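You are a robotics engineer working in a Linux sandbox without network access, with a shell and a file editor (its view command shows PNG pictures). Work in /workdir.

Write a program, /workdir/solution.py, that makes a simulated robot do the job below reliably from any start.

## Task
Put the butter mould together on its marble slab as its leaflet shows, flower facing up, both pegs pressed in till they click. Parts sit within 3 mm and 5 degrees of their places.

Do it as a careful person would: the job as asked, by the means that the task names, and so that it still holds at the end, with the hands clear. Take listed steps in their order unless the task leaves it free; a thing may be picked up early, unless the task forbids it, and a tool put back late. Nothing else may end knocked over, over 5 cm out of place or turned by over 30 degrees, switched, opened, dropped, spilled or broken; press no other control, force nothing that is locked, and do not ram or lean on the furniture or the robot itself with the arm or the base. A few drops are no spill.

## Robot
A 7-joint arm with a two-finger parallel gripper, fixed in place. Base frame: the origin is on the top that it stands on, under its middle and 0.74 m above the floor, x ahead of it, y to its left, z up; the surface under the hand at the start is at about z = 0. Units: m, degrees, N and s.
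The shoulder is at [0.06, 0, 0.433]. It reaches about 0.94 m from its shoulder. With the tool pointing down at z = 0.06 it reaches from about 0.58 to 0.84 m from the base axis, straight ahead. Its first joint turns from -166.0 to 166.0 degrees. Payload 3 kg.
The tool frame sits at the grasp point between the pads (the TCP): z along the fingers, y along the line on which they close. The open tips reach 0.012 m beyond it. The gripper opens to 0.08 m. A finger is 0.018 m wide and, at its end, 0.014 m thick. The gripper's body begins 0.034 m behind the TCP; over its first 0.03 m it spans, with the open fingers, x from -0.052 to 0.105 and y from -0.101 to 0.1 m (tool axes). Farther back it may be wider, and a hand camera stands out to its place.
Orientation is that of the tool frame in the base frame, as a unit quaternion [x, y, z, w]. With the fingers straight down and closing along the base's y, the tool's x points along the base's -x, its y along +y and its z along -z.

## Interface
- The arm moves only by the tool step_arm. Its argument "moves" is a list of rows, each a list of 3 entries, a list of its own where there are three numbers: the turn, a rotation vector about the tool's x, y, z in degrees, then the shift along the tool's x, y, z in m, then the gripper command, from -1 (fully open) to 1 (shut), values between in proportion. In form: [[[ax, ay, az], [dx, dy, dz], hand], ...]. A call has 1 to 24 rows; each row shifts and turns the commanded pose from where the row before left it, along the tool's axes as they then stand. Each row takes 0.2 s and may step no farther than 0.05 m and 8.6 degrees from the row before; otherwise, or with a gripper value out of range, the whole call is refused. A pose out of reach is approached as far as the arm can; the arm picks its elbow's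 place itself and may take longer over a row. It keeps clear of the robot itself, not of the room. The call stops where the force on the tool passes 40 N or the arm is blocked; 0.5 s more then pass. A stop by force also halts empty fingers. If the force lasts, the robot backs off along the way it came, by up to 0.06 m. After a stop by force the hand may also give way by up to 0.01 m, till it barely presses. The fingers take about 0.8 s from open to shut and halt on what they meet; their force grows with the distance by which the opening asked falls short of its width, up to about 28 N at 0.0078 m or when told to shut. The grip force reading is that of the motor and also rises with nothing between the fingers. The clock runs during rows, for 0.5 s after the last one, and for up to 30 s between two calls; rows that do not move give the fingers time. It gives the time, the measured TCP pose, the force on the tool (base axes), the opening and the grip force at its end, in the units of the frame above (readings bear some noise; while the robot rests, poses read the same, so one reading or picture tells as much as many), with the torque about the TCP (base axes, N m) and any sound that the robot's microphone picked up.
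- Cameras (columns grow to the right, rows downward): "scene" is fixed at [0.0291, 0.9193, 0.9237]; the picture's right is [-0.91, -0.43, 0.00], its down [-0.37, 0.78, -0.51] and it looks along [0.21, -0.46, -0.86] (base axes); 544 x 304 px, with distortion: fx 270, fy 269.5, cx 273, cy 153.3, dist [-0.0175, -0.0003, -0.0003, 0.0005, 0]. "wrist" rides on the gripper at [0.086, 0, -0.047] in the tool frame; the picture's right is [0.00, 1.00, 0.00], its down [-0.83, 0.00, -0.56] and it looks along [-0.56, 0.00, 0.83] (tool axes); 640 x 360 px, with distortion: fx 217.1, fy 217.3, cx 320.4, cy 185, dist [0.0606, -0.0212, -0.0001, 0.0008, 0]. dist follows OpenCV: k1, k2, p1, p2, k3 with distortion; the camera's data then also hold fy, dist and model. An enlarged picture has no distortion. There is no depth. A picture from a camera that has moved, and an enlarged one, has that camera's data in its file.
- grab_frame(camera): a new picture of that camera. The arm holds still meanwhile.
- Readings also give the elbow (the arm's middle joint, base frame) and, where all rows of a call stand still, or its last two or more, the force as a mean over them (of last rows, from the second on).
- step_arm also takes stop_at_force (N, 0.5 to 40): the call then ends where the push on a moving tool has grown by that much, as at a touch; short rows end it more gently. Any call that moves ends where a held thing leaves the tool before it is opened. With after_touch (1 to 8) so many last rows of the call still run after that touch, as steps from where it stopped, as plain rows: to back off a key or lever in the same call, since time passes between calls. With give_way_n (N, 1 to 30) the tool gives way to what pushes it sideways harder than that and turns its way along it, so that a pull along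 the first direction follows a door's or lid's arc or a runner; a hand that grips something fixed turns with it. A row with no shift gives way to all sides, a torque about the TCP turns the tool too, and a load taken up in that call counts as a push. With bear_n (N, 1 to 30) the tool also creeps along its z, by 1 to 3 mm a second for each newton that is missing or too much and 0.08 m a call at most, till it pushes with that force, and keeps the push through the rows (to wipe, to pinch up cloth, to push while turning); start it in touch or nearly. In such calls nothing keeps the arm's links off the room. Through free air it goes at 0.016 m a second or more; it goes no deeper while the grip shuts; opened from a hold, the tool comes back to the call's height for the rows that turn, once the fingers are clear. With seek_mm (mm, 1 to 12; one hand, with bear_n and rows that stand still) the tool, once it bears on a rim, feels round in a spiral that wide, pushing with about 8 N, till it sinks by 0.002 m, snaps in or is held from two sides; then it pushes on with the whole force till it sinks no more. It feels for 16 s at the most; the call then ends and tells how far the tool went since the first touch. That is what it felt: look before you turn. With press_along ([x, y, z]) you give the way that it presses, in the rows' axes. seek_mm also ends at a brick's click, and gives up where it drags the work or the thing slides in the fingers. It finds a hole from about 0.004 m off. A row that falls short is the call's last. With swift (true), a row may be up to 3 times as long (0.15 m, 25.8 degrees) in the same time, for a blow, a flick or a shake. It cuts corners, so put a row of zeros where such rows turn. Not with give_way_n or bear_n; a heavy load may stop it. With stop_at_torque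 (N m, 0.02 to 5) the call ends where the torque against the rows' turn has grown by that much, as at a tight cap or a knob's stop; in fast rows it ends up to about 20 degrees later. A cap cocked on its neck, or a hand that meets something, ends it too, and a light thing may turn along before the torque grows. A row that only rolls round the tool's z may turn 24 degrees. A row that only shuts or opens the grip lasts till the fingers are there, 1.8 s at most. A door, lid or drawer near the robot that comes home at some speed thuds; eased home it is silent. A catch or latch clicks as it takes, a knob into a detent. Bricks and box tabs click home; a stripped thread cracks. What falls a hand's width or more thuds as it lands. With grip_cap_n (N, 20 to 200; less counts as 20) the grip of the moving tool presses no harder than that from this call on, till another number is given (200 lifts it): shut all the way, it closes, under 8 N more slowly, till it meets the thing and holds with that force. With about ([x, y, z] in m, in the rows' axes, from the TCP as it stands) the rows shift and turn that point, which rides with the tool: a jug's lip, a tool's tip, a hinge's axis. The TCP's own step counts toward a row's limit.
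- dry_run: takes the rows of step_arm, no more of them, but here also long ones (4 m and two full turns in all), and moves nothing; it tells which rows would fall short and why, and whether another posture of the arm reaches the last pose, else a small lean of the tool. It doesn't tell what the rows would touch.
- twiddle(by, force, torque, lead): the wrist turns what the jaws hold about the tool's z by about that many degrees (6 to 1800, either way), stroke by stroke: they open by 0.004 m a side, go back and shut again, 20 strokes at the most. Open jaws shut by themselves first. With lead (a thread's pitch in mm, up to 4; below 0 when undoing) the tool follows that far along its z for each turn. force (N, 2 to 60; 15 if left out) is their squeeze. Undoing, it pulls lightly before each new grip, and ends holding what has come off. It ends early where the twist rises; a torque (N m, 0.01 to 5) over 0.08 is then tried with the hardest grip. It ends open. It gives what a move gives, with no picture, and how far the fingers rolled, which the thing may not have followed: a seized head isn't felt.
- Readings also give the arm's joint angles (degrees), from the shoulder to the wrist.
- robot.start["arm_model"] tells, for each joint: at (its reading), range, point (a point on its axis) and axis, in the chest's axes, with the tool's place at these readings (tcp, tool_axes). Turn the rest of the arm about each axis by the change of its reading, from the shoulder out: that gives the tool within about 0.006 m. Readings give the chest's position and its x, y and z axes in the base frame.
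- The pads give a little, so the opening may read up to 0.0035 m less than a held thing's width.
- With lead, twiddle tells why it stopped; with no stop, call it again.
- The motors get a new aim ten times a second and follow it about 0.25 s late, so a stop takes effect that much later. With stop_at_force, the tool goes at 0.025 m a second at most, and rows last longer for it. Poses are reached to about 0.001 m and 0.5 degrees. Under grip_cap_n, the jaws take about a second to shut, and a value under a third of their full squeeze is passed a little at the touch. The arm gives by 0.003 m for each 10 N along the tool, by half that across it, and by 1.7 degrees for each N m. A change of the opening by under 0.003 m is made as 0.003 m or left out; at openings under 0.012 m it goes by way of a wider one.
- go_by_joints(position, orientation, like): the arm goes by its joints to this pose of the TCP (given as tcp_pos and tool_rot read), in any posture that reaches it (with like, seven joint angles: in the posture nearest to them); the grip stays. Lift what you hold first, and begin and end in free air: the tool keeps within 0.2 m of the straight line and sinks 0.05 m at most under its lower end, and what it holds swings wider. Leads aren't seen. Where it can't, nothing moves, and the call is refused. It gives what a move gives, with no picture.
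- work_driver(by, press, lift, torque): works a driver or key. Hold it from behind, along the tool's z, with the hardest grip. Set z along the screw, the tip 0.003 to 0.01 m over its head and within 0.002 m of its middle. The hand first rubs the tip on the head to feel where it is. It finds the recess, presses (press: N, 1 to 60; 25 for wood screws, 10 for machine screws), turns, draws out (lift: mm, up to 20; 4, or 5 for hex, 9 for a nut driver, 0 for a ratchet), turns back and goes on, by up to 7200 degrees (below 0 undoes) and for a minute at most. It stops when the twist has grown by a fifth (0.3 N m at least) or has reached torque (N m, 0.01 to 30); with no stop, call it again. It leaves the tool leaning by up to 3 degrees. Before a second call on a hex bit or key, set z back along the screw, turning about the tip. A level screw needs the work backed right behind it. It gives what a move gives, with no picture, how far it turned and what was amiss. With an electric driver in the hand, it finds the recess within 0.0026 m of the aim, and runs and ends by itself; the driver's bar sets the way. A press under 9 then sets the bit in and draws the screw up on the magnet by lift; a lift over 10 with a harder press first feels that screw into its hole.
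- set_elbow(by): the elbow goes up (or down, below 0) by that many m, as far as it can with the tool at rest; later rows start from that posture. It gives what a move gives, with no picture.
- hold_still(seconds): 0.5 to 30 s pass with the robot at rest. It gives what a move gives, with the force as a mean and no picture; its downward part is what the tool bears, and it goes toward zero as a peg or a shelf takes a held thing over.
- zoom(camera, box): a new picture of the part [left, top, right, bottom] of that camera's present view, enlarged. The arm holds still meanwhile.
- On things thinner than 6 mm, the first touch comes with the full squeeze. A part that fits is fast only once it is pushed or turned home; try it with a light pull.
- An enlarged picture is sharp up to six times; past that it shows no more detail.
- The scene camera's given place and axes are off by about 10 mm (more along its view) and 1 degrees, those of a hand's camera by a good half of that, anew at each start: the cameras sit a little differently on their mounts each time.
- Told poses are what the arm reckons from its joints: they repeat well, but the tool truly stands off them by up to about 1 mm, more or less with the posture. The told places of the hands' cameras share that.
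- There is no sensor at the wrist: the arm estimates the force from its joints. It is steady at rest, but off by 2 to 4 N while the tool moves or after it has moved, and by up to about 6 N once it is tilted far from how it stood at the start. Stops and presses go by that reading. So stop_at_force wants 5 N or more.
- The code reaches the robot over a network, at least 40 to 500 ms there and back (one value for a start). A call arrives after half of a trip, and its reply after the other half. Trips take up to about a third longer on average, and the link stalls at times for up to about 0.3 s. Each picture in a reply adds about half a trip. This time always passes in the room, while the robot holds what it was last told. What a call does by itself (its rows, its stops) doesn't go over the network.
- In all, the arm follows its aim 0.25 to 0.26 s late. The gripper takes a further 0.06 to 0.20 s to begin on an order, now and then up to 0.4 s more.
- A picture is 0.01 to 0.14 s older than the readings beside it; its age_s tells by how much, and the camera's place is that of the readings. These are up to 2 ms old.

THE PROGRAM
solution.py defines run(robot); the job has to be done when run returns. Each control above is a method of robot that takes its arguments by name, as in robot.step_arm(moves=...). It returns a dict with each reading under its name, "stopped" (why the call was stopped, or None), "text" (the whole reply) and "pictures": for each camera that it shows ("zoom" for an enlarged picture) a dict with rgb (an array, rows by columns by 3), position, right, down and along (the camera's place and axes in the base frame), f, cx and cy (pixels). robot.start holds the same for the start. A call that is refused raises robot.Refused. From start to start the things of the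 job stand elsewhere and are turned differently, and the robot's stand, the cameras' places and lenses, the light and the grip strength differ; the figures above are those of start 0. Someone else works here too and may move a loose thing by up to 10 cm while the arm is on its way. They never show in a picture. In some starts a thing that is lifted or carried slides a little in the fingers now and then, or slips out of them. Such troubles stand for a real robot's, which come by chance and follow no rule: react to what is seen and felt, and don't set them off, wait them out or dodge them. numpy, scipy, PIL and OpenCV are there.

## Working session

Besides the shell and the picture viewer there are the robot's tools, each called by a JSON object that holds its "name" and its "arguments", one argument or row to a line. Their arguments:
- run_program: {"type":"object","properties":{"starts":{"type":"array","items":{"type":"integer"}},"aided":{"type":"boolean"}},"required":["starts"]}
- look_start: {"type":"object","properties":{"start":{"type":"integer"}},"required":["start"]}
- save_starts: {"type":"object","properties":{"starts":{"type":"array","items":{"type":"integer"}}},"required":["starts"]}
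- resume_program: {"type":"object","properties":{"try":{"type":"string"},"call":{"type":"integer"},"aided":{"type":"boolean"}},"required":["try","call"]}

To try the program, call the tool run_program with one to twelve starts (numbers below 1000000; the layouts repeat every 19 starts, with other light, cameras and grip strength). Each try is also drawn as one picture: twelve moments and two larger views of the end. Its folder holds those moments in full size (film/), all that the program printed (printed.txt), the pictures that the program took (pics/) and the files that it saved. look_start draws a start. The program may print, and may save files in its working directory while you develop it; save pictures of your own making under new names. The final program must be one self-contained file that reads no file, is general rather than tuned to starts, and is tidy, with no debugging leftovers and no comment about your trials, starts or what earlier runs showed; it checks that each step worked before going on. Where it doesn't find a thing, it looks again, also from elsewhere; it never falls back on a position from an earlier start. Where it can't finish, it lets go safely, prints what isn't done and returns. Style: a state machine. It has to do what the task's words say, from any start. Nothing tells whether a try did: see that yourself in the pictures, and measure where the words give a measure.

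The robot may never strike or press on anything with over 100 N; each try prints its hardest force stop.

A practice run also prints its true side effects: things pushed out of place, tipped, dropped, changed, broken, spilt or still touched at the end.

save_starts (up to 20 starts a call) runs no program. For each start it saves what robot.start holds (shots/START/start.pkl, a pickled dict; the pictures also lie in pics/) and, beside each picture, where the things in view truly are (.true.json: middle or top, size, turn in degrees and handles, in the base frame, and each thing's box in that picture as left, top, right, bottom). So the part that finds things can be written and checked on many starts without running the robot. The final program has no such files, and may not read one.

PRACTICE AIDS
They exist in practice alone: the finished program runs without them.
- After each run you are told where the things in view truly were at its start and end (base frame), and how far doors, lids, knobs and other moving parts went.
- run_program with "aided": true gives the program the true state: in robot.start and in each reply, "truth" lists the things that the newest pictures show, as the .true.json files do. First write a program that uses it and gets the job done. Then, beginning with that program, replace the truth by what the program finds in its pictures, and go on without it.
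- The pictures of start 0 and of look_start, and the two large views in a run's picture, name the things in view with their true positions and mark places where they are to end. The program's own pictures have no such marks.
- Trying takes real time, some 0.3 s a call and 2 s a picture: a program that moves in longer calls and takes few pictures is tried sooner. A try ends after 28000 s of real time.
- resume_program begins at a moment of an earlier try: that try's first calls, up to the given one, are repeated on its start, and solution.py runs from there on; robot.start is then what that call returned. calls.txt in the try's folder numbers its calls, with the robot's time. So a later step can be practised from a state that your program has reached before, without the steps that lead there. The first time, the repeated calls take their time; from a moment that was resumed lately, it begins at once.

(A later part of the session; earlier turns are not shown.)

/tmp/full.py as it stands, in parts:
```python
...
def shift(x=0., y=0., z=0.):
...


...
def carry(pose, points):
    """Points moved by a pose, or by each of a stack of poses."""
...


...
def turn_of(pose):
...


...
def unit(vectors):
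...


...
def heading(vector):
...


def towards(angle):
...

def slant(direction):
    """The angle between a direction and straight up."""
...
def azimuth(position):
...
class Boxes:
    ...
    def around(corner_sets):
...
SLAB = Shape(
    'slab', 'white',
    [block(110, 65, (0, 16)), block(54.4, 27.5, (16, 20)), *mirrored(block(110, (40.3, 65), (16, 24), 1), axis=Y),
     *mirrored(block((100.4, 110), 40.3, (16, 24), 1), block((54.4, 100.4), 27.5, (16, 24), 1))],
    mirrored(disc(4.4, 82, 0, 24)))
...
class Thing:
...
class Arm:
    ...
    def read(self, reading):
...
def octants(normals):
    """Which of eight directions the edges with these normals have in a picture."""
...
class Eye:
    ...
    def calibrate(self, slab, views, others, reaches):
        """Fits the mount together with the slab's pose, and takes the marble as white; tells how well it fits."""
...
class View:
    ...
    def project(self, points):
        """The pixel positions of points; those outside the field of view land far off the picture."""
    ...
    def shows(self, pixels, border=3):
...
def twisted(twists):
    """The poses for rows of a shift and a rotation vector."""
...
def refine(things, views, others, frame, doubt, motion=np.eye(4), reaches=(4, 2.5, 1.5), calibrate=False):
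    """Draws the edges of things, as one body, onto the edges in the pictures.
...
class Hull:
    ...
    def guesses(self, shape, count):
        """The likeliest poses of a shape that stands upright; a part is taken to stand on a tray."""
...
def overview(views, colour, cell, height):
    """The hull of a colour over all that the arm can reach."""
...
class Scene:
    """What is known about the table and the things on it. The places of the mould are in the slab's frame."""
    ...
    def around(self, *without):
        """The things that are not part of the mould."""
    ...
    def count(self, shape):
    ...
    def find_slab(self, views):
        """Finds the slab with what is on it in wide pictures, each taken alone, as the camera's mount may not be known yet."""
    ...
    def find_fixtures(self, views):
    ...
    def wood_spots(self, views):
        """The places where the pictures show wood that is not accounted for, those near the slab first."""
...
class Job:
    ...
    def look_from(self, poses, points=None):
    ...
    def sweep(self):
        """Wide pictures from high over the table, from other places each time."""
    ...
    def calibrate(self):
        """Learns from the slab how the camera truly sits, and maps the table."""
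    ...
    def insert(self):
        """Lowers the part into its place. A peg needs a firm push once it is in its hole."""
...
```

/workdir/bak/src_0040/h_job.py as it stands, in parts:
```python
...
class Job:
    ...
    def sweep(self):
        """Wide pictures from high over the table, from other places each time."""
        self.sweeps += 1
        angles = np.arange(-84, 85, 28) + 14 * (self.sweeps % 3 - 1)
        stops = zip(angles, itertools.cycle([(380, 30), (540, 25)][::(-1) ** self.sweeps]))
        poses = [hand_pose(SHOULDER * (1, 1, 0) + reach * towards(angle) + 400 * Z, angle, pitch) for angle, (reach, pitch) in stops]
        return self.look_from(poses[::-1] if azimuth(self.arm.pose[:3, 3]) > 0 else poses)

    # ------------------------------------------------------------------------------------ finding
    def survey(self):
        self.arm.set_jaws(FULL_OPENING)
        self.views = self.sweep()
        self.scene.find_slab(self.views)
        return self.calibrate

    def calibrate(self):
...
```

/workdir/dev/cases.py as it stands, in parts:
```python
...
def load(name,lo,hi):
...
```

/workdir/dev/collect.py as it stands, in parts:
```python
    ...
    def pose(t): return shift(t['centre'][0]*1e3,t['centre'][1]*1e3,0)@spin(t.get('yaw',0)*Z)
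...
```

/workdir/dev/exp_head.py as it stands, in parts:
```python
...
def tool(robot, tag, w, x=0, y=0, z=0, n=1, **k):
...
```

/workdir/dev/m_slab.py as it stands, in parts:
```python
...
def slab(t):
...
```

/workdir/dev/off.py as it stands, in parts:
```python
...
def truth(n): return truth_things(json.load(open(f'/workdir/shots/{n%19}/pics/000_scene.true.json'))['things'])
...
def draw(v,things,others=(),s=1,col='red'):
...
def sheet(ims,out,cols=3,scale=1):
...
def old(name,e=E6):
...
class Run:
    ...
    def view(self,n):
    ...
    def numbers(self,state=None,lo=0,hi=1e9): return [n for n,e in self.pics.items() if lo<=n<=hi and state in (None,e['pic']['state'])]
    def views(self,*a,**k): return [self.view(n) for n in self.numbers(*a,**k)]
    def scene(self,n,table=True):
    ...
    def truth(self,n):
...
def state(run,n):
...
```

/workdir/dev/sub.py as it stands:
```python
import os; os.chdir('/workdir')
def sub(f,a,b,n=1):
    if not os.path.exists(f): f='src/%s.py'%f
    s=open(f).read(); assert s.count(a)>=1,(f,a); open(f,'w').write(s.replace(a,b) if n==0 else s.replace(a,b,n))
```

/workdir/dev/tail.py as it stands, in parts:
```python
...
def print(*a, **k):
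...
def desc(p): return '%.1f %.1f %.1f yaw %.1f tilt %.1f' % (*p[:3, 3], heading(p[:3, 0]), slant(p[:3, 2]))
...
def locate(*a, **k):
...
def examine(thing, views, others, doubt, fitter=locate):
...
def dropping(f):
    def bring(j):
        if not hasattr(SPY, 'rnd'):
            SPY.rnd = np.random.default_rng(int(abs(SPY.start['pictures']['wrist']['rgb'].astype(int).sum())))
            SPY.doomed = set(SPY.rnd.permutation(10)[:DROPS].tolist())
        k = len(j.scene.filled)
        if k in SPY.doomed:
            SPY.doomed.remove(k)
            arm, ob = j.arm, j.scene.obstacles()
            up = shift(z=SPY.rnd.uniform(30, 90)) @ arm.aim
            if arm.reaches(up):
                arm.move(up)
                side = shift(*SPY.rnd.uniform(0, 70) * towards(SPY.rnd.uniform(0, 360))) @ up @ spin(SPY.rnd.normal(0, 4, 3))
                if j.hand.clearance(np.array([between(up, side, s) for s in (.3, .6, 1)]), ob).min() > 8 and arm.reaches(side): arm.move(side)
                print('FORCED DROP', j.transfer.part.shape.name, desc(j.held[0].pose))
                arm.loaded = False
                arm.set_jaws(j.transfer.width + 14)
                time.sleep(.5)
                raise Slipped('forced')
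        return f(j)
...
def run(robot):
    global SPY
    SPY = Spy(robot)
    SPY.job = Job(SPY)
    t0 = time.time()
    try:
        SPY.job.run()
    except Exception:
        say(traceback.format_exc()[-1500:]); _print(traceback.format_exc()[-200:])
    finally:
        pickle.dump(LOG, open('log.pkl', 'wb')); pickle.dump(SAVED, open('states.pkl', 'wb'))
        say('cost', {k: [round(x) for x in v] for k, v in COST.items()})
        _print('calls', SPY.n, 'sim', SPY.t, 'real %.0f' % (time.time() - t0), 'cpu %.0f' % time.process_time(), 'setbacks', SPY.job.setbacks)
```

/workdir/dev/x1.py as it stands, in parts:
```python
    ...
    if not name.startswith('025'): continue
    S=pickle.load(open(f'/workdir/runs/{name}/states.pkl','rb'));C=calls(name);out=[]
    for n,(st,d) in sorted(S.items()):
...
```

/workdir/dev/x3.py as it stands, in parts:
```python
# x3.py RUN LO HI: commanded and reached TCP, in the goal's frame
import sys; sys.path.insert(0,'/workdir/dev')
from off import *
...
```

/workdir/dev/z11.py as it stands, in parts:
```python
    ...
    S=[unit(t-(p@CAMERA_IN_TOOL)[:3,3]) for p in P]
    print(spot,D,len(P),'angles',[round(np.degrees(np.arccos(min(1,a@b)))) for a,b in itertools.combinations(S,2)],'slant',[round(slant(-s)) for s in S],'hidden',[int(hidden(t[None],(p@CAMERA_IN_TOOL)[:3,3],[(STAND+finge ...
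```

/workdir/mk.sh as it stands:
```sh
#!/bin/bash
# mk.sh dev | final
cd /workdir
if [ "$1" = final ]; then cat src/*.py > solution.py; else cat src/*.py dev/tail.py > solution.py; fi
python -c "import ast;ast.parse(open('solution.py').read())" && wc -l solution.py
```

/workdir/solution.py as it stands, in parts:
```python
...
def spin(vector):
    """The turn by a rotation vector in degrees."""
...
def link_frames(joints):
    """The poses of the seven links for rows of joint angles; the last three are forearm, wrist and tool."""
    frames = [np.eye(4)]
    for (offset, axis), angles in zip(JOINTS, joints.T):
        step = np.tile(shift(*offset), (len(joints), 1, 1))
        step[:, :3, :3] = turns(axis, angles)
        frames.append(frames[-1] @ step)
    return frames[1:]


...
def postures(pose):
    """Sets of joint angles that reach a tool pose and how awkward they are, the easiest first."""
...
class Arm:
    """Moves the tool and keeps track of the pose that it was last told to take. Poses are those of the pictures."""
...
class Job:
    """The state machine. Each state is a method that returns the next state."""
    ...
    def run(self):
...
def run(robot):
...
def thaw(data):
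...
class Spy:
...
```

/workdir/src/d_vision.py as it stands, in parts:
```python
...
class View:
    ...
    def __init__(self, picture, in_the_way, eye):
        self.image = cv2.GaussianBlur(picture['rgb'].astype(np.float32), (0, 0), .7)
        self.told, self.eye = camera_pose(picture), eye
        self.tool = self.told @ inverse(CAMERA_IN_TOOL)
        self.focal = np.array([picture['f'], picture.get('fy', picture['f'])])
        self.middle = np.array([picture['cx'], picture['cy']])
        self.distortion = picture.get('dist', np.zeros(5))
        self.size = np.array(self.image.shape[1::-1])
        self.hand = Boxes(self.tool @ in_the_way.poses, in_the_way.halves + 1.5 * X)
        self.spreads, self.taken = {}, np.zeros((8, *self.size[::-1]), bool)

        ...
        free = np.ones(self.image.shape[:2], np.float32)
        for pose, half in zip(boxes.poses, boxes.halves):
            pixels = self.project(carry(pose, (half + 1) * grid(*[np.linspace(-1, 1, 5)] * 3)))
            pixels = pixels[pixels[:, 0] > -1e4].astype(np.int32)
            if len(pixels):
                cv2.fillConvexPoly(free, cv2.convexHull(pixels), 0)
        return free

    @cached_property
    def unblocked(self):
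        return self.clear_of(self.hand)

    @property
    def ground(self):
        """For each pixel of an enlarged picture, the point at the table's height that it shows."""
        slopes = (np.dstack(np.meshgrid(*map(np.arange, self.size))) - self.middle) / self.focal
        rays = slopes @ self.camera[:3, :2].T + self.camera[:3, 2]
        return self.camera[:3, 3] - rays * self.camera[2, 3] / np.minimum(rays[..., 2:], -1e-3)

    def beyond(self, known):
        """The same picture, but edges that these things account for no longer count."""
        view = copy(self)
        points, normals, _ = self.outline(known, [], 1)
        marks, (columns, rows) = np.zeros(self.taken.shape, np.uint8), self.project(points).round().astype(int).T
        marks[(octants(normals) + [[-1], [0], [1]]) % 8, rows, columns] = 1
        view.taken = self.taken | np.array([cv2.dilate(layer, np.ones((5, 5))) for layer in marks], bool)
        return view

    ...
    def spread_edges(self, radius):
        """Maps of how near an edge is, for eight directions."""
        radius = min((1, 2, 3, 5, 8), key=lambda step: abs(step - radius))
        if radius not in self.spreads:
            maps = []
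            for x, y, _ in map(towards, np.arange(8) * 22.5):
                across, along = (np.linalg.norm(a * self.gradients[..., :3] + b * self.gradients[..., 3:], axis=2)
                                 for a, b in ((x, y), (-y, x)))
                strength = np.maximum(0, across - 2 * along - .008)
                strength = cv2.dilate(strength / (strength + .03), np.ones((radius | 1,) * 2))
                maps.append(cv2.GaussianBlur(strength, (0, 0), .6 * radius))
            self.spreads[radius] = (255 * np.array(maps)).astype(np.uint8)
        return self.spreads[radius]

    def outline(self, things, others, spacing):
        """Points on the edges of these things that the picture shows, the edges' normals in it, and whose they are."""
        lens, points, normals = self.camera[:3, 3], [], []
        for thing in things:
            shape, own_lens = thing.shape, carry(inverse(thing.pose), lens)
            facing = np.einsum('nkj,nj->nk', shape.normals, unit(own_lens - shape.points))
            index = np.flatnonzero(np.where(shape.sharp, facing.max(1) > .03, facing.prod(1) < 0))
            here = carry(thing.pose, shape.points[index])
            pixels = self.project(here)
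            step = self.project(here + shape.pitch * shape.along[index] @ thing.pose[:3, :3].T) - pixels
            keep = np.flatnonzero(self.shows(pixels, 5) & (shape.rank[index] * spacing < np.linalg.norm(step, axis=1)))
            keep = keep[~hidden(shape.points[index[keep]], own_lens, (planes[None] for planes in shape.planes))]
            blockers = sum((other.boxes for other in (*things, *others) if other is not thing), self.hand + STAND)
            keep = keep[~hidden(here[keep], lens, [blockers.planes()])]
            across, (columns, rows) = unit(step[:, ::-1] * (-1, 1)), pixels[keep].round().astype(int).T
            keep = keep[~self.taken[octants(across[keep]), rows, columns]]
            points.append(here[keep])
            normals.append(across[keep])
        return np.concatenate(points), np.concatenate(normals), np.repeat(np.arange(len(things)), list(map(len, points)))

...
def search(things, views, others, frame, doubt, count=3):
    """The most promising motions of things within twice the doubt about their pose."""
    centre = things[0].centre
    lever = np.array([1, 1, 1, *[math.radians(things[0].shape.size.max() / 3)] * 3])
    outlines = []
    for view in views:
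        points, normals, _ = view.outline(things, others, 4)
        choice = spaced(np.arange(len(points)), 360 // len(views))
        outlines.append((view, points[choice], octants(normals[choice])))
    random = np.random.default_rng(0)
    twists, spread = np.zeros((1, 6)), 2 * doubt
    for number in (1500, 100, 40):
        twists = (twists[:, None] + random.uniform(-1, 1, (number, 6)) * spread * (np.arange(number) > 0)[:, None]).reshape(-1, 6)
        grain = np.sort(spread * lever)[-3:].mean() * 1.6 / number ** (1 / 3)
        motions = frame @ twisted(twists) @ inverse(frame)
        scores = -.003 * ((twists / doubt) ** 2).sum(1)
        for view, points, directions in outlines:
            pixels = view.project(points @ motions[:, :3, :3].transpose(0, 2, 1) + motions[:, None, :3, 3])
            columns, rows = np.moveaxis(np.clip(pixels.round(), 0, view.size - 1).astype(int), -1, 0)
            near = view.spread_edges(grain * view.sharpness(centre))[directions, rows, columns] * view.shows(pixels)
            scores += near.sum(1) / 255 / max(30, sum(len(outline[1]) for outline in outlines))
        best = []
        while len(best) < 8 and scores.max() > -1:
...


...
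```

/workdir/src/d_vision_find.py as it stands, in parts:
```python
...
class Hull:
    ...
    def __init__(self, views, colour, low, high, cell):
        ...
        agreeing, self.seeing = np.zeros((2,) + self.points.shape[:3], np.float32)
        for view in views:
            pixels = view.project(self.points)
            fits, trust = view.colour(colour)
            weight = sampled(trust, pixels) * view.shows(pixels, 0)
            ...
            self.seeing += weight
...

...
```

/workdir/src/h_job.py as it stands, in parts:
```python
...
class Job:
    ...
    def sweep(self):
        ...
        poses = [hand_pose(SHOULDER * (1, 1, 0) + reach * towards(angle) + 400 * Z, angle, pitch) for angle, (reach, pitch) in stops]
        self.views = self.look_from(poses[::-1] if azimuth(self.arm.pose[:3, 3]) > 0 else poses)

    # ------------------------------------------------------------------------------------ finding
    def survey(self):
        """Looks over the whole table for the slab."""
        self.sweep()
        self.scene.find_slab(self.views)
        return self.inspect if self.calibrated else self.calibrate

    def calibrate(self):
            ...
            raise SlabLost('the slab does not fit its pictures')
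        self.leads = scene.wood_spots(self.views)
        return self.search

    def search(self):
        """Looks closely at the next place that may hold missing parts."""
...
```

```bash
cd /workdir && cat > /tmp/p.py <<'EOF'
import sys; sys.path.insert(0,'/workdir/dev')
from sub import sub
sub('d_vision','''    @cached_property
    def gradients(self):
        scale = 1 / 8 / (self.image.mean(2, keepdims=True) + 25)
        return np.concatenate([cv2.Sobel(self.image, -1, *order) * scale for order in ((1, 0), (0, 1))], 2)

''','')
sub('d_vision','''            maps = []
            for x, y, _ in map(towards, np.arange(8) * 22.5):
                across, along = (np.linalg.norm(a * self.gradients[..., :3] + b * self.gradients[..., 3:], axis=2)
                                 for a, b in ((x, y), (-y, x)))
                strength = np.maximum(0, across - 2 * along - .008)
                strength = cv2.dilate(strength / (strength + .03), np.ones((radius | 1,) * 2))
                maps.append(cv2.GaussianBlur(strength, (0, 0), .6 * radius))
            self.spreads[radius] = (255 * np.array(maps)).astype(np.uint8)
''','''            scale, maps = 1 / 8 / (self.image.mean(2, keepdims=True) + 25), []
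            right, down = (cv2.Sobel(self.image, -1, *order) * scale for order in ((1, 0), (0, 1)))
            slopes = [np.linalg.norm(x * right + y * down, axis=2) for x, y, _ in (towards(22.5 * i).tolist() for i in range(8))]
            for across, along in zip(slopes, slopes[4:] + slopes[:4]):
                strength = np.maximum(0, across - 2 * along - .008)
                strength = cv2.dilate(255 * strength / (strength + .03), np.ones((radius | 1,) * 2))
                maps.append(cv2.GaussianBlur(strength, (0, 0), .6 * radius).astype(np.uint8))
            self.spreads[radius] = np.array(maps)
''')
sub('d_vision_find','''        for view in views:
            pixels = view.project(self.points)
''','''        for view in views:
            pixels = np.array([view.project(layer) for layer in self.points], np.float32)
''')
sub('h_job','''        self.views = self.look_from(poses[::-1] if azimuth(self.arm.pose[:3, 3]) > 0 else poses)
''','''        return self.look_from(poses[::-1] if azimuth(self.arm.pose[:3, 3]) > 0 else poses)
''')
sub('h_job','''        self.sweep()
        self.scene.find_slab(self.views)
        return self.inspect if self.calibrated else self.calibrate
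''','''        self.views = self.sweep()
        self.scene.find_slab(self.views)
        return self.inspect if self.calibrated else self.calibrate
''')
sub('h_job','''        self.leads = scene.wood_spots(self.views)
        return self.search

    def search''','''        self.leads, self.views = scene.wood_spots(self.views), []
        return self.search

    def search''')
sub('h_job','''            self.sweep()
            scene.find_fixtures(self.views)
            self.leads = scene.wood_spots(self.views)
''','''            views = self.sweep()
            scene.find_fixtures(views)
            self.leads = scene.wood_spots(views)
''')
sub('dev/tail.py',"if not hasattr(SPY, 'rnd'):","if 'rnd' not in vars(SPY):")
sub('dev/tail.py',"'cpu %.0f' % time.process_time(),","'cpu %.0f' % time.process_time(), 'MB', __import__('resource').getrusage(0).ru_maxrss // 1000,")
EOF
python /tmp/p.py; cd dev; sed -i 's/^for a,b in/del V,N;R.cache.clear()\nfor a,b in/; s/rss(.parts.)/R.cache.clear();rss("parts")/' z16.py; python z16.py
```

```text
import peak 116 now 110 cpu 1
load peak 116 now 111 cpu 1
slab peak 253 now 194 cpu 6
fix peak 330 now 287 cpu 37
map peak 330 now 288 cpu 38
spots peak 330 now 288 cpu 39
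parts peak 330 now 249 cpu 57
parts peak 330 now 256 cpu 85
```

```bash
cd /workdir/dev; cat > z17.py <<'EOF'
from cases import *
import tracemalloc,full
name='033_start76';R=Run(name);j=state(name,29);old=j.scene
tracemalloc.start()
def m(s): print(s,[x//10**6 for x in tracemalloc.get_traced_memory()],[sorted(v.spreads) for v in R.cache.values()],flush=True);tracemalloc.reset_peak()
V=R.views('survey')[:7];m('views');s=Scene();h=overview(V,'white',8,60);m('hull');h.guesses(SLAB,5);m('guess');del h;s.find_slab(V);m('slab')
R.eye.mount,R.eye.cast=j.eye.mount,j.eye.cast;s.slab=old.slab
N=R.views('calibrate');s.find_fixtures(V+N[:3]);m('fix')
EOF
python z17.py
```

```text
views [32, 34] [[], [], [], [], [], [], []]
hull [50, 66] [[], [], [], [], [], [], []]
guess [50, 84] [[], [], [], [], [], [], []]
slab [46, 116] [[1], [1], [1], [1], [], [], []]
fix [117, 184] [[1, 2], [1, 2], [1, 2, 3], [1, 2], [1], [1], [1], [1, 2, 3, 5], [1, 2, 3, 5, 8], [1, 2, 3, 5, 8], [], [], []]
```

```bash
cd /workdir && cat > /tmp/p.py <<'EOF'
import sys; sys.path.insert(0,'/workdir/dev')
from sub import sub
sub('d_vision','''        for view, points, directions in outlines:
            pixels = view.project(points @ motions[:, :3, :3].transpose(0, 2, 1) + motions[:, None, :3, 3])
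''','''        for (view, points, directions), first in itertools.product(outlines, range(0, len(motions), 250)):
            pixels = view.project(carry(motions[first:first + 250], points))
''')
sub('d_vision','''            scores += near.sum(1) / 255''','''            scores[first:first + 250] += near.sum(1) / 255''')
sub('d_vision','''np.zeros((8, *self.size[::-1]), bool)''','''np.zeros(self.image.shape[:2], np.uint8)''')
sub('d_vision','''        """The same picture, but edges that these things account for no longer count."""''','''        """The same picture, but edges that these things account for no longer count; each octant has a bit for that."""''')
sub('d_vision','''np.zeros(self.taken.shape, np.uint8), self.project''','''np.zeros((8, *self.taken.shape), np.uint8), self.project''')
sub('d_vision','''        view.taken = self.taken | np.array([cv2.dilate(layer, np.ones((5, 5))) for layer in marks], bool)
''','''        view.taken = self.taken | sum(cv2.dilate(layer, np.ones((5, 5))) << bit for bit, layer in enumerate(marks))
''')
sub('d_vision','''            keep = keep[~self.taken[octants(across[keep]), rows, columns]]
''','''            keep = keep[self.taken[rows, columns] >> octants(across[keep]) & 1 == 0]
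''')
EOF
python /tmp/p.py; cd dev; python z17.py; python z16.py; python z15.py
```

```text
views [21, 24] [[], [], [], [], [], [], []]
hull [38, 55] [[], [], [], [], [], [], []]
guess [38, 73] [[], [], [], [], [], [], []]
slab [35, 73] [[1], [1], [1], [1], [], [], []]
fix [96, 147] [[1, 2], [1, 2], [1, 2, 3], [1, 2], [1], [1], [1], [1, 2, 3, 5], [1, 2, 3, 5, 8], [1, 2, 3, 5, 8], [], [], []]
import peak 115 now 110 cpu 1
load peak 115 now 111 cpu 1
slab peak 200 now 178 cpu 6
fix peak 284 now 241 cpu 36
map peak 284 now 242 cpu 37
spots peak 284 now 242 cpu 38
parts peak 284 now 243 cpu 57
parts peak 284 now 244 cpu 84
182.3 61.7 10.6 yaw 93.6 tilt 5.0 0.6270591275952969 16.23767108002847 0.57858187 0.0
```

```bash
cd /workdir; sed -i 's/keep = keep\[self.taken\[rows, columns\] >> octants(across\[keep\]) & 1 == 0\]/keep = keep[(self.taken[rows, columns] >> octants(across[keep])) % 2 == 0]/' src/d_vision.py; grep -n "% 2 == 0" src/d_vision.py; cat > dev/z18.py <<'EOF'
import sys,re,glob,numpy as np
np.set_printoptions(precision=1,suppress=True)
for d in sorted(sum((glob.glob('/workdir/runs/%s_*'%b) for b in sys.argv[1:]),[])):
    L=open(d+'/log.txt').read();a=L.split('CHOOSE')[0];last=a.split('SEARCH')[-1]
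    E=np.array([[float(x) for x in m.split()] for m in re.findall(r'err \[([^\]]*)\]',last)])
    if len(E): print(d[-11:],a.count('SEARCH'),len(E),np.median(E,0),re.findall(r'mount (\[[^\]]*\] \[[^\]]*\])',a),re.findall(r'slab .*err (\[[^\]]*\])',a)[-1:])
EOF
python dev/z18.py 028 033; cut -c1-200 runs/033_start83/log.txt | head -9
```

```text
169:            keep = keep[(self.taken[rows, columns] >> octants(across[keep])) % 2 == 0]
028_start39 2 10 [-1.1  0.8 -0.5] ['[-2.7 -0.1 12.4] [0.36, -0.01, 0.15]'] ['[-1.   1.1  0. ]']
028_start41 2 10 [-0.6 -0.4 -0.2] ['[-1.8  5.5  3.6] [-0.37, -0.73, -0.27]'] ['[-0.1 -1.  -0. ]']
028_start57 2 10 [-0.1 -1.3 -0.5] ['[-0.6  5.  -3.3] [-0.69, -0.66, 0.55]'] ['[ 0.3 -0.5  0. ]']
028_start59 2 10 [-1.4  0.2 -0.6] ['[-0.8  2.   7.4] [-0.01, 0.54, -0.12]'] ['[-0.9 -0.   0.1]']
028_start61 2 10 [-1.1  0.4 -0.4] ['[ -1.9   7.1 -12.2] [0.31, 0.36, 0.04]'] ['[-1.4 -0.2  0.1]']
028_start63 2 10 [-0.8 -0.1 -0.1] ['[ 2.6  1.7 -5. ] [-0.15, 0.98, 0.11]'] ['[-0.  -0.   0.1]']
028_start65 2 10 [-0.9  0.1 -0.1] ['[-9.5 -1.2 13. ] [0.25, 0.47, -0.06]'] ['[-0.7  0.1  0.3]']
028_start67 2 10 [ 1.1 -0.1 -0.3] ['[0.3 7.4 1.7] [0.17, -0.03, 0.37]'] ['[1.4 0.  0. ]']
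028_start68 2 10 [-1.1 -0.1 -0.1] ['[6.1 0.4 1.7] [-0.13, -0.17, 0.58]'] ['[-1.2 -0.8  0. ]']
028_start71 2 10 [ 0.4  0.2 -0.4] ['[3.5 1.  1.1] [-0.27, 0.07, 0.5]'] ['[0.6 0.2 0.1]']
028_start73 2 10 [ 1.   0.4 -0.5] ['[-3.8  4.1 -1.3] [-0.55, -0.44, 0.46]'] ['[1.1 0.7 0. ]']
028_start74 2 10 [-0.3 -1.4  0.1] ['[-6.3 -2.4 -0.6] [-0.21, -0.33, 0.34]'] ['[-0.3 -1.9 -0. ]']
033_start76 2 10 [-0.2 -0.2  0.4] ['[-0.  -1.6  3.2] [-0.35, -0.13, 0.34]'] ['[0.4 0.4 0. ]']
033_start78 2 10 [-0.2 -0.3 -0.5] ['[ 1.9 -1.9 -7.3] [0.27, -0.95, -0.13]'] ['[ 0.1 -0.5 -0.1]']
033_start79 2 10 [-0.7 -0.6 -0.3] ['[ 1.  -4.4  8.3] [-0.36, -0.41, 0.03]'] ['[-0.5 -1.1  0.1]']
033_start80 2 10 [-0.1  0.5 -0.2] ['[-4.9  2.4 -3.3] [0.31, 0.49, 0.1]'] ['[-0.5  0.3  0. ]']
033_start81 2 10 [-1.6  0.1 -0.1] ['[-3.5  4.   3.6] [0.29, -0.64, -0.23]'] ['[-2.3 -0.6  0.1]']
033_start83 7 10 [-0.8  1.   3.1] ['[ 6.2 -1.7 -8.8] [-0.93, -0.64, -0.31]'] ['[-0.8  0.8  0.1]']
033_start85 2 10 [-1.1 -0.5  0.2] ['[0.9 0.6 7.1] [0.36, 0.32, 0.73]'] ['[-1.5 -0.6  0.1]']
033_start86 2 10 [ 0.1  0.8 -0.8] ['[-5.9 -1.4 11.4] [0.02, 0.04, 0.36]'] ['[ 0.6  1.3 -0.1]']
033_start88 2 10 [-0.8 -1.6  0.4] ['[6.8 2.1 1.1] [-0.07, -0.26, -0.46]'] ['[ 0.5 -1.3  0. ]']
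033_start89 2 10 [-0.7  0.9 -0.2] ['[  0.7  -3.  -13. ] [0.15, 0.36, -0.17]'] ['[-0.8  1.3  0. ]']
033_start91 2 10 [-1.  -0.6 -0.1] ['[ 2.1 -1.5  4. ] [0.37, -0.07, 0.26]'] ['[-1.  -1.1 -0. ]']
SURVEY #0 t=0 real=0
      slab 325.8 179.8 -9.2 yaw 90.0 tilt 0.1 [err [-3.2 -5.2 -9.2] 0 truetilt 0]
   (survey took 7 s cpu)
CALIBRATE #14 t=21 real=141
      slab 328.2 185.8 0.1 yaw 90.2 tilt 0.1 [err [-0.8  0.8  0.1] 0 truetilt 0]
      leaflet 538.1 180.7 2.8 yaw -90.0 tilt 0.1 [err [-1.9  0.6  1.8] 0 truetilt 0]
      tray 308.7 -74.1 0.3 yaw 90.0 tilt 0.1 [err [ -1.3   0.9 -12.7] -0 truetilt 0]
      tray 299.0 461.9 0.6 yaw 86.7 tilt 0.1 [err [-1.   0.9 -4.4] -0 truetilt 0]
   mount [ 6.2 -1.7 -8.8] [-0.93, -0.64, -0.31] cast [0.05000000074505806, 0.0, -0.029999999329447746] unknown 64 leads [280 -70  34] [320 470  34] [  0 200  34] [ -30 -110   34] [530 640  34] [-50 75
```

```bash
cd /workdir/dev; cat > z19.py <<'EOF'
from cases import *
name=sys.argv[1];R=Run(name);S=pickle.load(open(R.dir+'/states.pkl','rb'));j=state(name,min(k for k in S if S[k][0]=='search'));s=j.scene
R.eye.mount,R.eye.cast=j.eye.mount.copy(),j.eye.cast
N=R.views('calibrate');V=R.views('survey')[:7]
for v in N: c=v.camera;d=s.slab.centre-c[:3,3];print(np.linalg.norm(d).round(),'slant %.0f'%slant(-unit(d)),'yaw %.0f'%heading(v.tool[:3,1]),'offaxis',np.degrees(np.arctan((d@c[:3,:3])[:2]/(d@c[:3,2]))).round(),'f',v.focal[0].round())
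sheet([draw(v,[s.slab],s.around()) for v in N],'/tmp/a.png',3,.8)
def show(tag,r): print(tag,R.eye.mount[:3,3].round(1),turn_of(R.eye.mount).round(2),desc(s.slab.pose),r)
show('run',0)
for i in range(4): show('again',R.eye.calibrate(s.slab,N+V,s.around(),(3,2,1.5)))
for dz in (-5,5):
    R.eye.mount=j.eye.mount@shift(z=dz)
    for i in range(2): show('dz %d'%dz,R.eye.calibrate(s.slab,N+V,s.around(),(4,3,2,1.5)))
EOF
python z19.py 033_start83
```

```text
442.0 slant 8 yaw 78 offaxis [-7. -8.] f 483.0
446.0 slant 11 yaw -140 offaxis [9. 1.] f 492.0
440.0 slant 5 yaw 142 offaxis [0. 0.] f 485.0
293.0 slant 11 yaw 126 offaxis [ -0. -16.] f 357.0
288.0 slant 34 yaw -157 offaxis [15. -3.] f 394.0
209.0 slant 35 yaw 148 offaxis [-1. -0.] f 290.0
run [ 6.2 -1.7 -8.8] [-0.93 -0.64 -0.31] 328.2 185.8 0.1 yaw 90.2 tilt 0.1 0
again [ 6.1 -1.8 -8.9] [-0.94 -0.63 -0.3 ] 328.2 185.8 0.3 yaw 90.1 tilt 0.2 0.7514710628621181
again [ 6.1 -1.9 -9. ] [-0.96 -0.63 -0.3 ] 328.3 185.8 0.3 yaw 90.1 tilt 0.2 0.7519537410253586
again [ 6.1 -1.9 -9. ] [-0.97 -0.62 -0.3 ] 328.3 185.8 0.4 yaw 90.1 tilt 0.2 0.7526533582536412
again [ 6.  -2.  -9.1] [-0.98 -0.62 -0.29] 328.3 185.8 0.5 yaw 90.1 tilt 0.3 0.7528352011731411
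dz -5 [ 6.  -2.6 -9.6] [-1.07 -0.59 -0.32] 328.2 186.1 0.6 yaw 90.2 tilt 0.3 0.7553918845326603
dz -5 [ 5.9 -2.6 -9.7] [-1.07 -0.58 -0.32] 328.2 186.1 0.8 yaw 90.2 tilt 0.3 0.757122915847686
dz 5 [ 6.4 -1.5 -9. ] [-0.92 -0.7  -0.29] 328.3 185.4 0.5 yaw 90.1 tilt 0.3 0.7311879975623881
dz 5 [ 5.9 -2.  -9.2] [-0.99 -0.61 -0.29] 328.3 185.8 0.6 yaw 90.1 tilt 0.3 0.753198461771353
```

View /tmp/a.png

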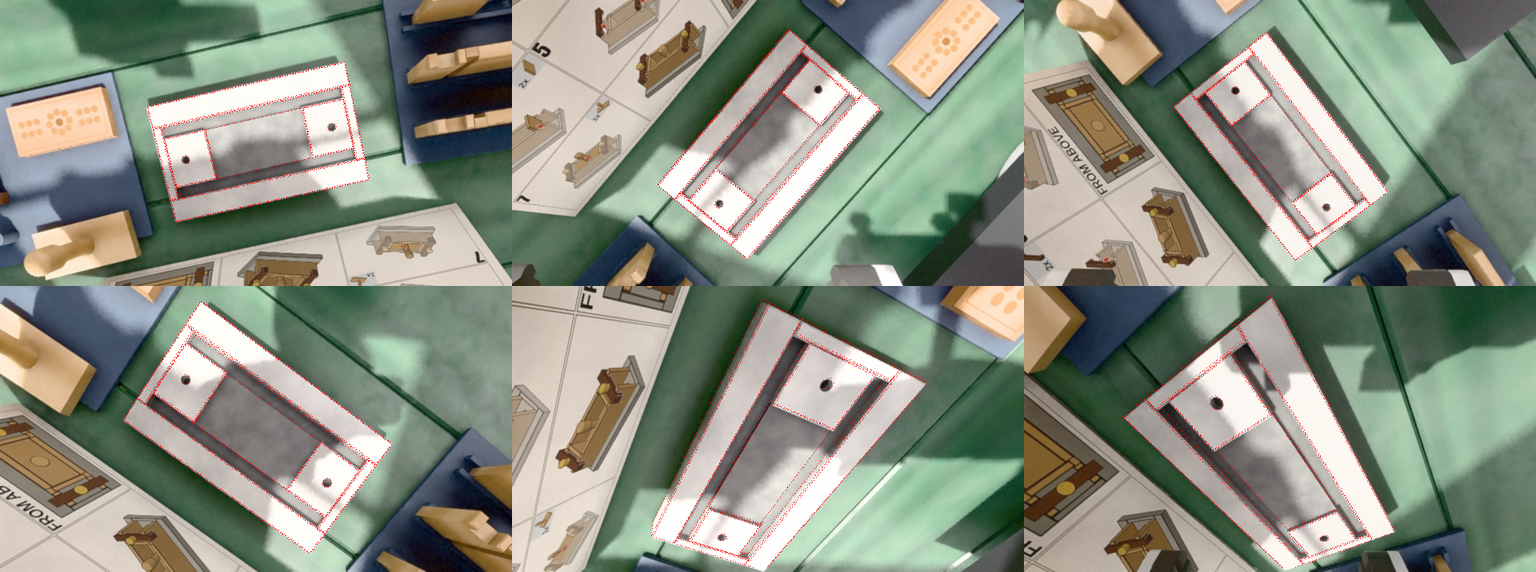

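```bash
cd /workdir/dev; cat > z20.py <<'EOF'
from cases import *
for name in sys.argv[1:]:
    R=Run(name);S=pickle.load(open(R.dir+'/states.pkl','rb'));j=state(name,min(k for k in S if S[k][0]=='choose'));s=j.scene
    R.eye.mount,R.eye.cast=j.eye.mount.copy(),j.eye.cast
    N=R.views('calibrate');W=[R.view(n) for n in R.numbers('search') if R.pics[n]['call']=='zoom'][:6]
    T=[]
    for n in R.numbers('search')[:6]:
        for t in R.truth(n):
            if t.shape.pinches and all(np.linalg.norm(t.centre-u.centre)>5 for u in T): T.append(t)
    print(name,'run',R.eye.mount[:3,3].round(1),turn_of(R.eye.mount).round(2),'white',[round(float((v.image.min(2)>245).mean()),2) for v in N])
    for t in T: t.slack=True
    import full;full.SLACK=np.array([1,1,.1,.1,.1,1])
    for i in range(3):
        f=refine(T,W,[s.slab],shift(*s.slab.centre),np.array([1,1,.2,.02,.02,.1]),reaches=(5,3,2,1.5),calibrate=True);R.eye.mount=R.eye.mount@f.mount
    print('   parts',R.eye.mount[:3,3].round(1),turn_of(R.eye.mount).round(2),round(f.support,2),flush=True)
EOF
python z20.py 033_start83 033_start81 033_start88 028_start57 028_start73 033_start86
```

```text
Traceback (most recent call last):
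  File "/workdir/dev/z20.py", line 3, in <module>
    R=Run(name);S=pickle.load(open(R.dir+'/states.pkl','rb'));j=state(name,min(k for k in S if S[k][0]=='choose'));s=j.scene
                                                                           ~~~^^^^^^^^^^^^^^^^^^^^^^^^^^^^^^^^^^^
ValueError: min() iterable argument is empty
```

```bash
cd /workdir/dev; sed -i "s/S\[k\]\[0\]=='choose'/S[k][0]=='approach'/" z20.py; python z20.py 033_start83 033_start81 033_start88 028_start57 028_start73 033_start86
```

```text
033_start83 run [ 6.2 -1.7 -8.8] [-0.93 -0.64 -0.31] white [0.01, 0.05, 0.0, 0.03, 0.04, 0.0]
   parts [ 5.5 -0.6 -9.3] [-0.49 -0.4  -0.44] 0.8
033_start81 run [-3.5  4.   3.6] [ 0.29 -0.64 -0.23] white [0.0, 0.0, 0.0, 0.0, 0.0, 0.0]
   parts [-3.2  4.5  3.4] [ 0.35 -0.6  -0.34] 0.79
033_start88 run [6.8 2.1 1.1] [-0.07 -0.26 -0.46] white [0.05, 0.02, 0.06, 0.0, 0.0, 0.05]
   parts [7.3 2.2 1.3] [-0.04 -0.35 -0.55] 0.73
028_start57 run [-0.6  5.  -3.3] [-0.69 -0.66  0.55] white [0.02, 0.09, 0.08, 0.0, 0.11, 0.0]
   parts [-1.4  5.2 -4.1] [-0.66 -0.51  0.57] 0.79
028_start73 run [-3.8  4.1 -1.3] [-0.55 -0.44  0.46] white [0.03, 0.0, 0.0, 0.06, 0.0, 0.0]
   parts [-3.6  4.4 -1.2] [-0.56 -0.47  0.43] 0.73
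033_start86 run [-5.9 -1.4 11.4] [0.02 0.04 0.36] white [0.0, 0.0, 0.06, 0.09, 0.07, 0.0]
   parts [-6.1 -1.6 11. ] [-0.06 -0.02  0.38] 0.76
```

```bash
cd /workdir/dev; cat > z21.py <<'EOF'
from cases import *
name=sys.argv[1];R=Run(name);S=pickle.load(open(R.dir+'/states.pkl','rb'));j=state(name,min(k for k in S if S[k][0]=='search'));s=j.scene
R.eye.cast=j.eye.cast;N=R.views('calibrate');V=R.views('survey')[:7];p0=s.slab.pose.copy()
def show(tag,r): print(tag,R.eye.mount[:3,3].round(1),turn_of(R.eye.mount).round(2),desc(s.slab.pose),round(r,2))
good=twisted(np.array([5.5,-.6,-9.3,-.49,-.4,-.44]))
for tag,W in (('N',N),('N3',N[:3]),('N+V',N+V)):
  for m in (j.eye.mount,good):
    R.eye.mount=m.copy();s.slab.pose=p0.copy()
    for i in range(2): r=R.eye.calibrate(s.slab,W,s.around(),(4,3,2,1.5))
    show(tag,r)
for m in (j.eye.mount,good):
  R.eye.mount=m.copy();print()
  for v in N+V:
    if v.shows(v.project(s.slab.centre),10):
        t,f=examine(Thing(SLAB,p0),[v],s.around(),np.array([5,5,5,.02,.02,1]));print((t.pose-p0)[:3,3].round(1),round(f.support,2),round(f.evidence),v.project(s.slab.centre).round())
EOF
python z21.py 033_start83; python - <<'EOF'
import pickle
L=pickle.load(open('/workdir/runs/033_start83/log.pkl','rb'))
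print([(e['n'],e['pic']['data'].get('age_s')) for e in L if 'pic' in e][:14])
EOF
```

```text
N [ 6.  -1.6 -9.1] [-0.87 -0.6  -0.22] 328.1 185.7 0.4 yaw 90.1 tilt 0.2 0.73
N [ 6.3 -1.8 -9.4] [-0.9  -0.6  -0.37] 327.9 185.8 0.5 yaw 90.2 tilt 0.2 0.73
N3 [ 6.1 -4.2 -8.6] [-1.19 -0.63 -0.23] 327.8 185.4 0.1 yaw 90.2 tilt 0.1 0.72
N3 [ 6.1 -4.1 -8.6] [-1.18 -0.62 -0.24] 327.8 185.4 0.1 yaw 90.2 tilt 0.1 0.72
N+V [ 6.1 -1.9 -9. ] [-0.96 -0.62 -0.3 ] 328.3 185.8 0.3 yaw 90.1 tilt 0.2 0.75
N+V [ 6.4 -2.1 -9.2] [-0.98 -0.63 -0.35] 328.0 186.0 0.5 yaw 90.2 tilt 0.2 0.75

[-0.1 -0.6  0.8] 0.73 268 [325. 180.]
[-0.8 -0.3 -0. ] 0.73 286 [317. 183.]
[ 0.   0.1 -0.1] 0.7 231 [322. 186.]
[0.1 0.  0.2] 0.75 352 [322. 185.]
[-0.2  1.3 -0.2] 0.77 386 [314. 224.]
[ 0.6  1.1 -0.8] 0.76 349 [322. 237.]
[ 0.4 -0.8 -0.3] 0.87 183 [267. 155.]
[-0.4  0.1 -0. ] 0.79 163 [340.  67.]
[ 0.1 -0.6  1.5] 0.84 168 [407. 138.]

[-1.9  0.8  1.1] 0.71 250 [324. 182.]
[-0.1 -3.   0.5] 0.73 295 [316. 186.]
[-2.3 -1.   0.1] 0.71 257 [320. 188.]
[-0.9 -0.4  1.3] 0.76 355 [322. 187.]
[-0.1 -0.2 -0.4] 0.77 386 [313. 226.]
[ 0.2  0.7 -0.8] 0.74 329 [321. 238.]
[-1.7 -2.1 -0. ] 0.88 186 [266. 156.]
[-2.9 -0.6  2.4] 0.79 163 [340.  69.]
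[-2.9  0.4  3.6] 0.83 167 [406. 140.]
[(2, 0.05), (4, 0.019), (6, 0.052), (8, 0.021), (10, 0.03), (12, 0.03), (14, 0.04), (17, 0.036), (19, 0.051), (21, 0.05), (23, 0.036), (26, 0.05), (28, 0.049), (31, 0.045)]
```

```bash
cd /workdir/dev; cat > z22.py <<'EOF'
from cases import *
name=sys.argv[1];R=Run(name);j=state(name,28);s=j.scene;R.eye.mount,R.eye.cast=j.eye.mount,j.eye.cast
ims=[]
for a,b in ((28,35),(35,42)):
    W=R.views('search',a+1,b);T=R.truth(R.numbers('search',a+1,b)[0]);T=[t for t in T if t.shape.pinches]
    spot=j.leads[a>30]*(1,1,0)+40*Z
    for v in W:
        c=v.camera;d=spot-c[:3,3];print(np.linalg.norm(d).round(),unit(d).round(2),'yaw %.0f'%heading(v.tool[:3,1]),'f',v.focal[0].round(),end=' ')
        near=[t for t in T if np.linalg.norm(t.centre-spot)<170]
        f=locate(near,[v],[],shift(*spot),np.array([4,4,5,.02,.02,1]));print((carry(f.motion,spot)-spot).round(1),round(f.support,2))
        ims.append(draw(v,near,[]))
sheet(ims,'/tmp/a.png',3,.8)
EOF
python z22.py 033_start83; grep -n "posture off\|#2[0-9] \|#3[0-9] " ../runs/033_start83/log.txt | cut -c1-200
```

```text
371.0 [-0.13  0.05 -0.99] yaw 90 f 317.0 [-0.6  1.4 -1.1] 0.87
393.0 [-0.18  0.61 -0.77] yaw 158 f 347.0 [-0.   3.8  0.1] 0.87
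369.0 [-0.54  0.15 -0.82] yaw -104 f 373.0 [-4.1  2.3  0.4] 0.79
368.0 [-0.54 -0.16 -0.82] yaw -71 f 366.0 [-3.5  0.7  1.8] 0.78
369.0 [-0.11  0.32 -0.94] yaw -157 f 338.0 [-1.2  1.3 -0.2] 0.75
369.0 [ 0.33 -0.02 -0.94] yaw 89 f 337.0 [-0.4 -1.2 -0.8] 0.72
11:SEARCH #28 t=75 real=455
19:SEARCH #35 t=88 real=559
```

View /tmp/a.png

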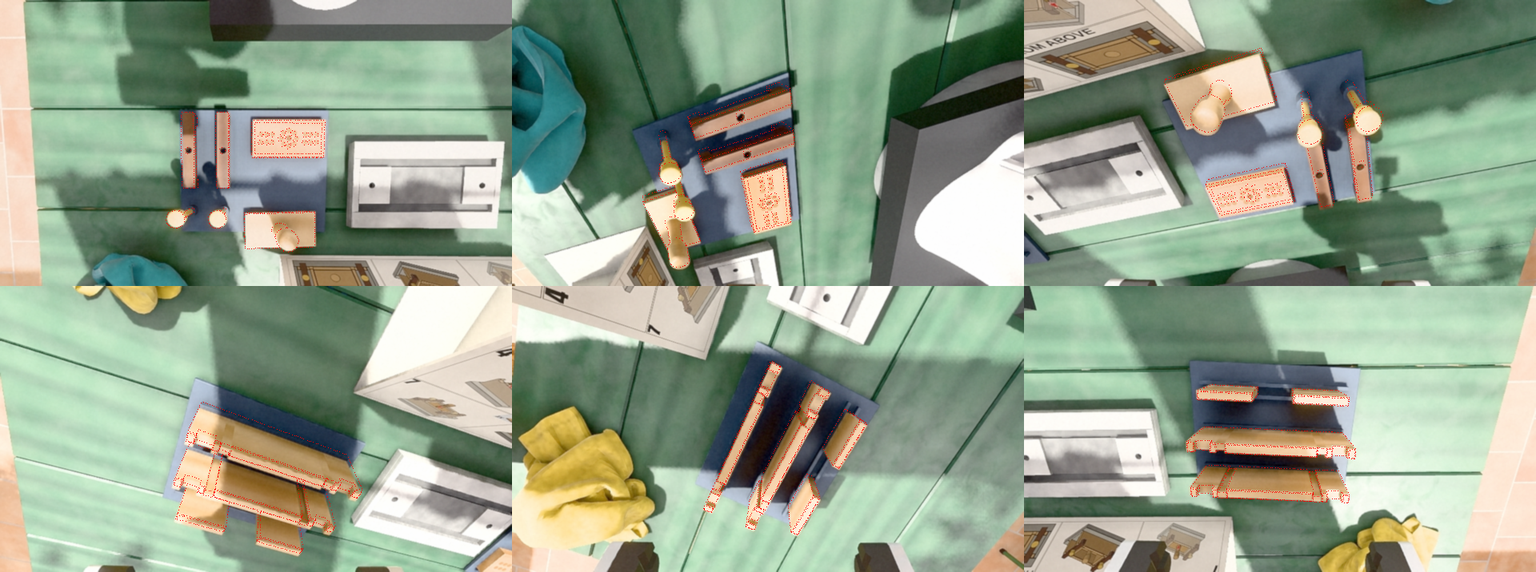

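```bash
cd /workdir; ./mk.sh dev; mkdir -p /tmp/mock; cat > dev/mock.py <<'EOF'
"""Runs dev solution.py from a saved state against a kinematic mock (no pictures)."""
import os,sys,pickle,numpy as np
os.chdir('/tmp/mock');sys.path.insert(0,'/workdir');sys.dont_write_bytecode=True
import solution as S
from scipy.spatial.transform import Rotation
name,n=sys.argv[1],int(sys.argv[2])
st,data=pickle.load(open(f'/workdir/runs/{name}/states.pkl','rb'))[n];a,b=S.thaw(data)
class R:
    class Refused(Exception): pass
    start={'pictures':{'wrist':{'rgb':np.zeros((2,2,3),'u1')}}}
    pose=b['pose'].copy();w=b['opening'];q=b['joints']
    def reply(s): return dict(t=0,tcp_pos=((s.pose[:3,3]-b['offset'])/1e3).tolist(),tool_rot=Rotation.from_matrix(s.pose[:3,:3]).as_quat().tolist(),gripper_width=s.w/1e3,stopped=None,text='',**{'joint angles':s.q})
    def step_arm(s,moves,**k):
        for t,d,g in moves: s.pose=s.pose@S.shift(*np.multiply(d,1e3))@S.spin(t)
        s.q=S.postures(s.pose)[0][0];return s.reply()
    def dry_run(s,moves): return {'text':'fine'}
    def go_by_joints(s,position,orientation,like): s.q=np.array(like);s.pose=S.link_frames(s.q[None])[-1][0];return s.reply()
    def zoom(s,**k): raise SystemError('picture wanted')
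    grab_frame=zoom
S.SPY=S.Spy(R());j=S.Job.__new__(S.Job);vars(j).update(a);j.robot=S.SPY;j.arm=S.Arm.__new__(S.Arm);vars(j.arm).update(b);j.arm.robot=S.SPY;S.SPY.job=j
class W:
    def box_round(s,*a): return [0,0,1,1]
j.wide=W();S.DROPS=10;j.survey=getattr(j,st)
try: j.run()
except SystemError as e: print(e)
print(open('log.txt').read())
EOF
python dev/mock.py 033_start76 49
```

```text
2305 solution.py
FORCED DROP flower print 208.2 263.7 72.5 yaw 88.8 tilt 5.6
bring: forced
picture wanted
BRING #0 t=0 real=0
   !! FORCED DROP flower print 208.2 263.7 72.5 yaw 88.8 tilt 5.6
   !! bring: forced
CHOOSE #5 t=0 real=1
SEARCH #5 t=0 real=1
```

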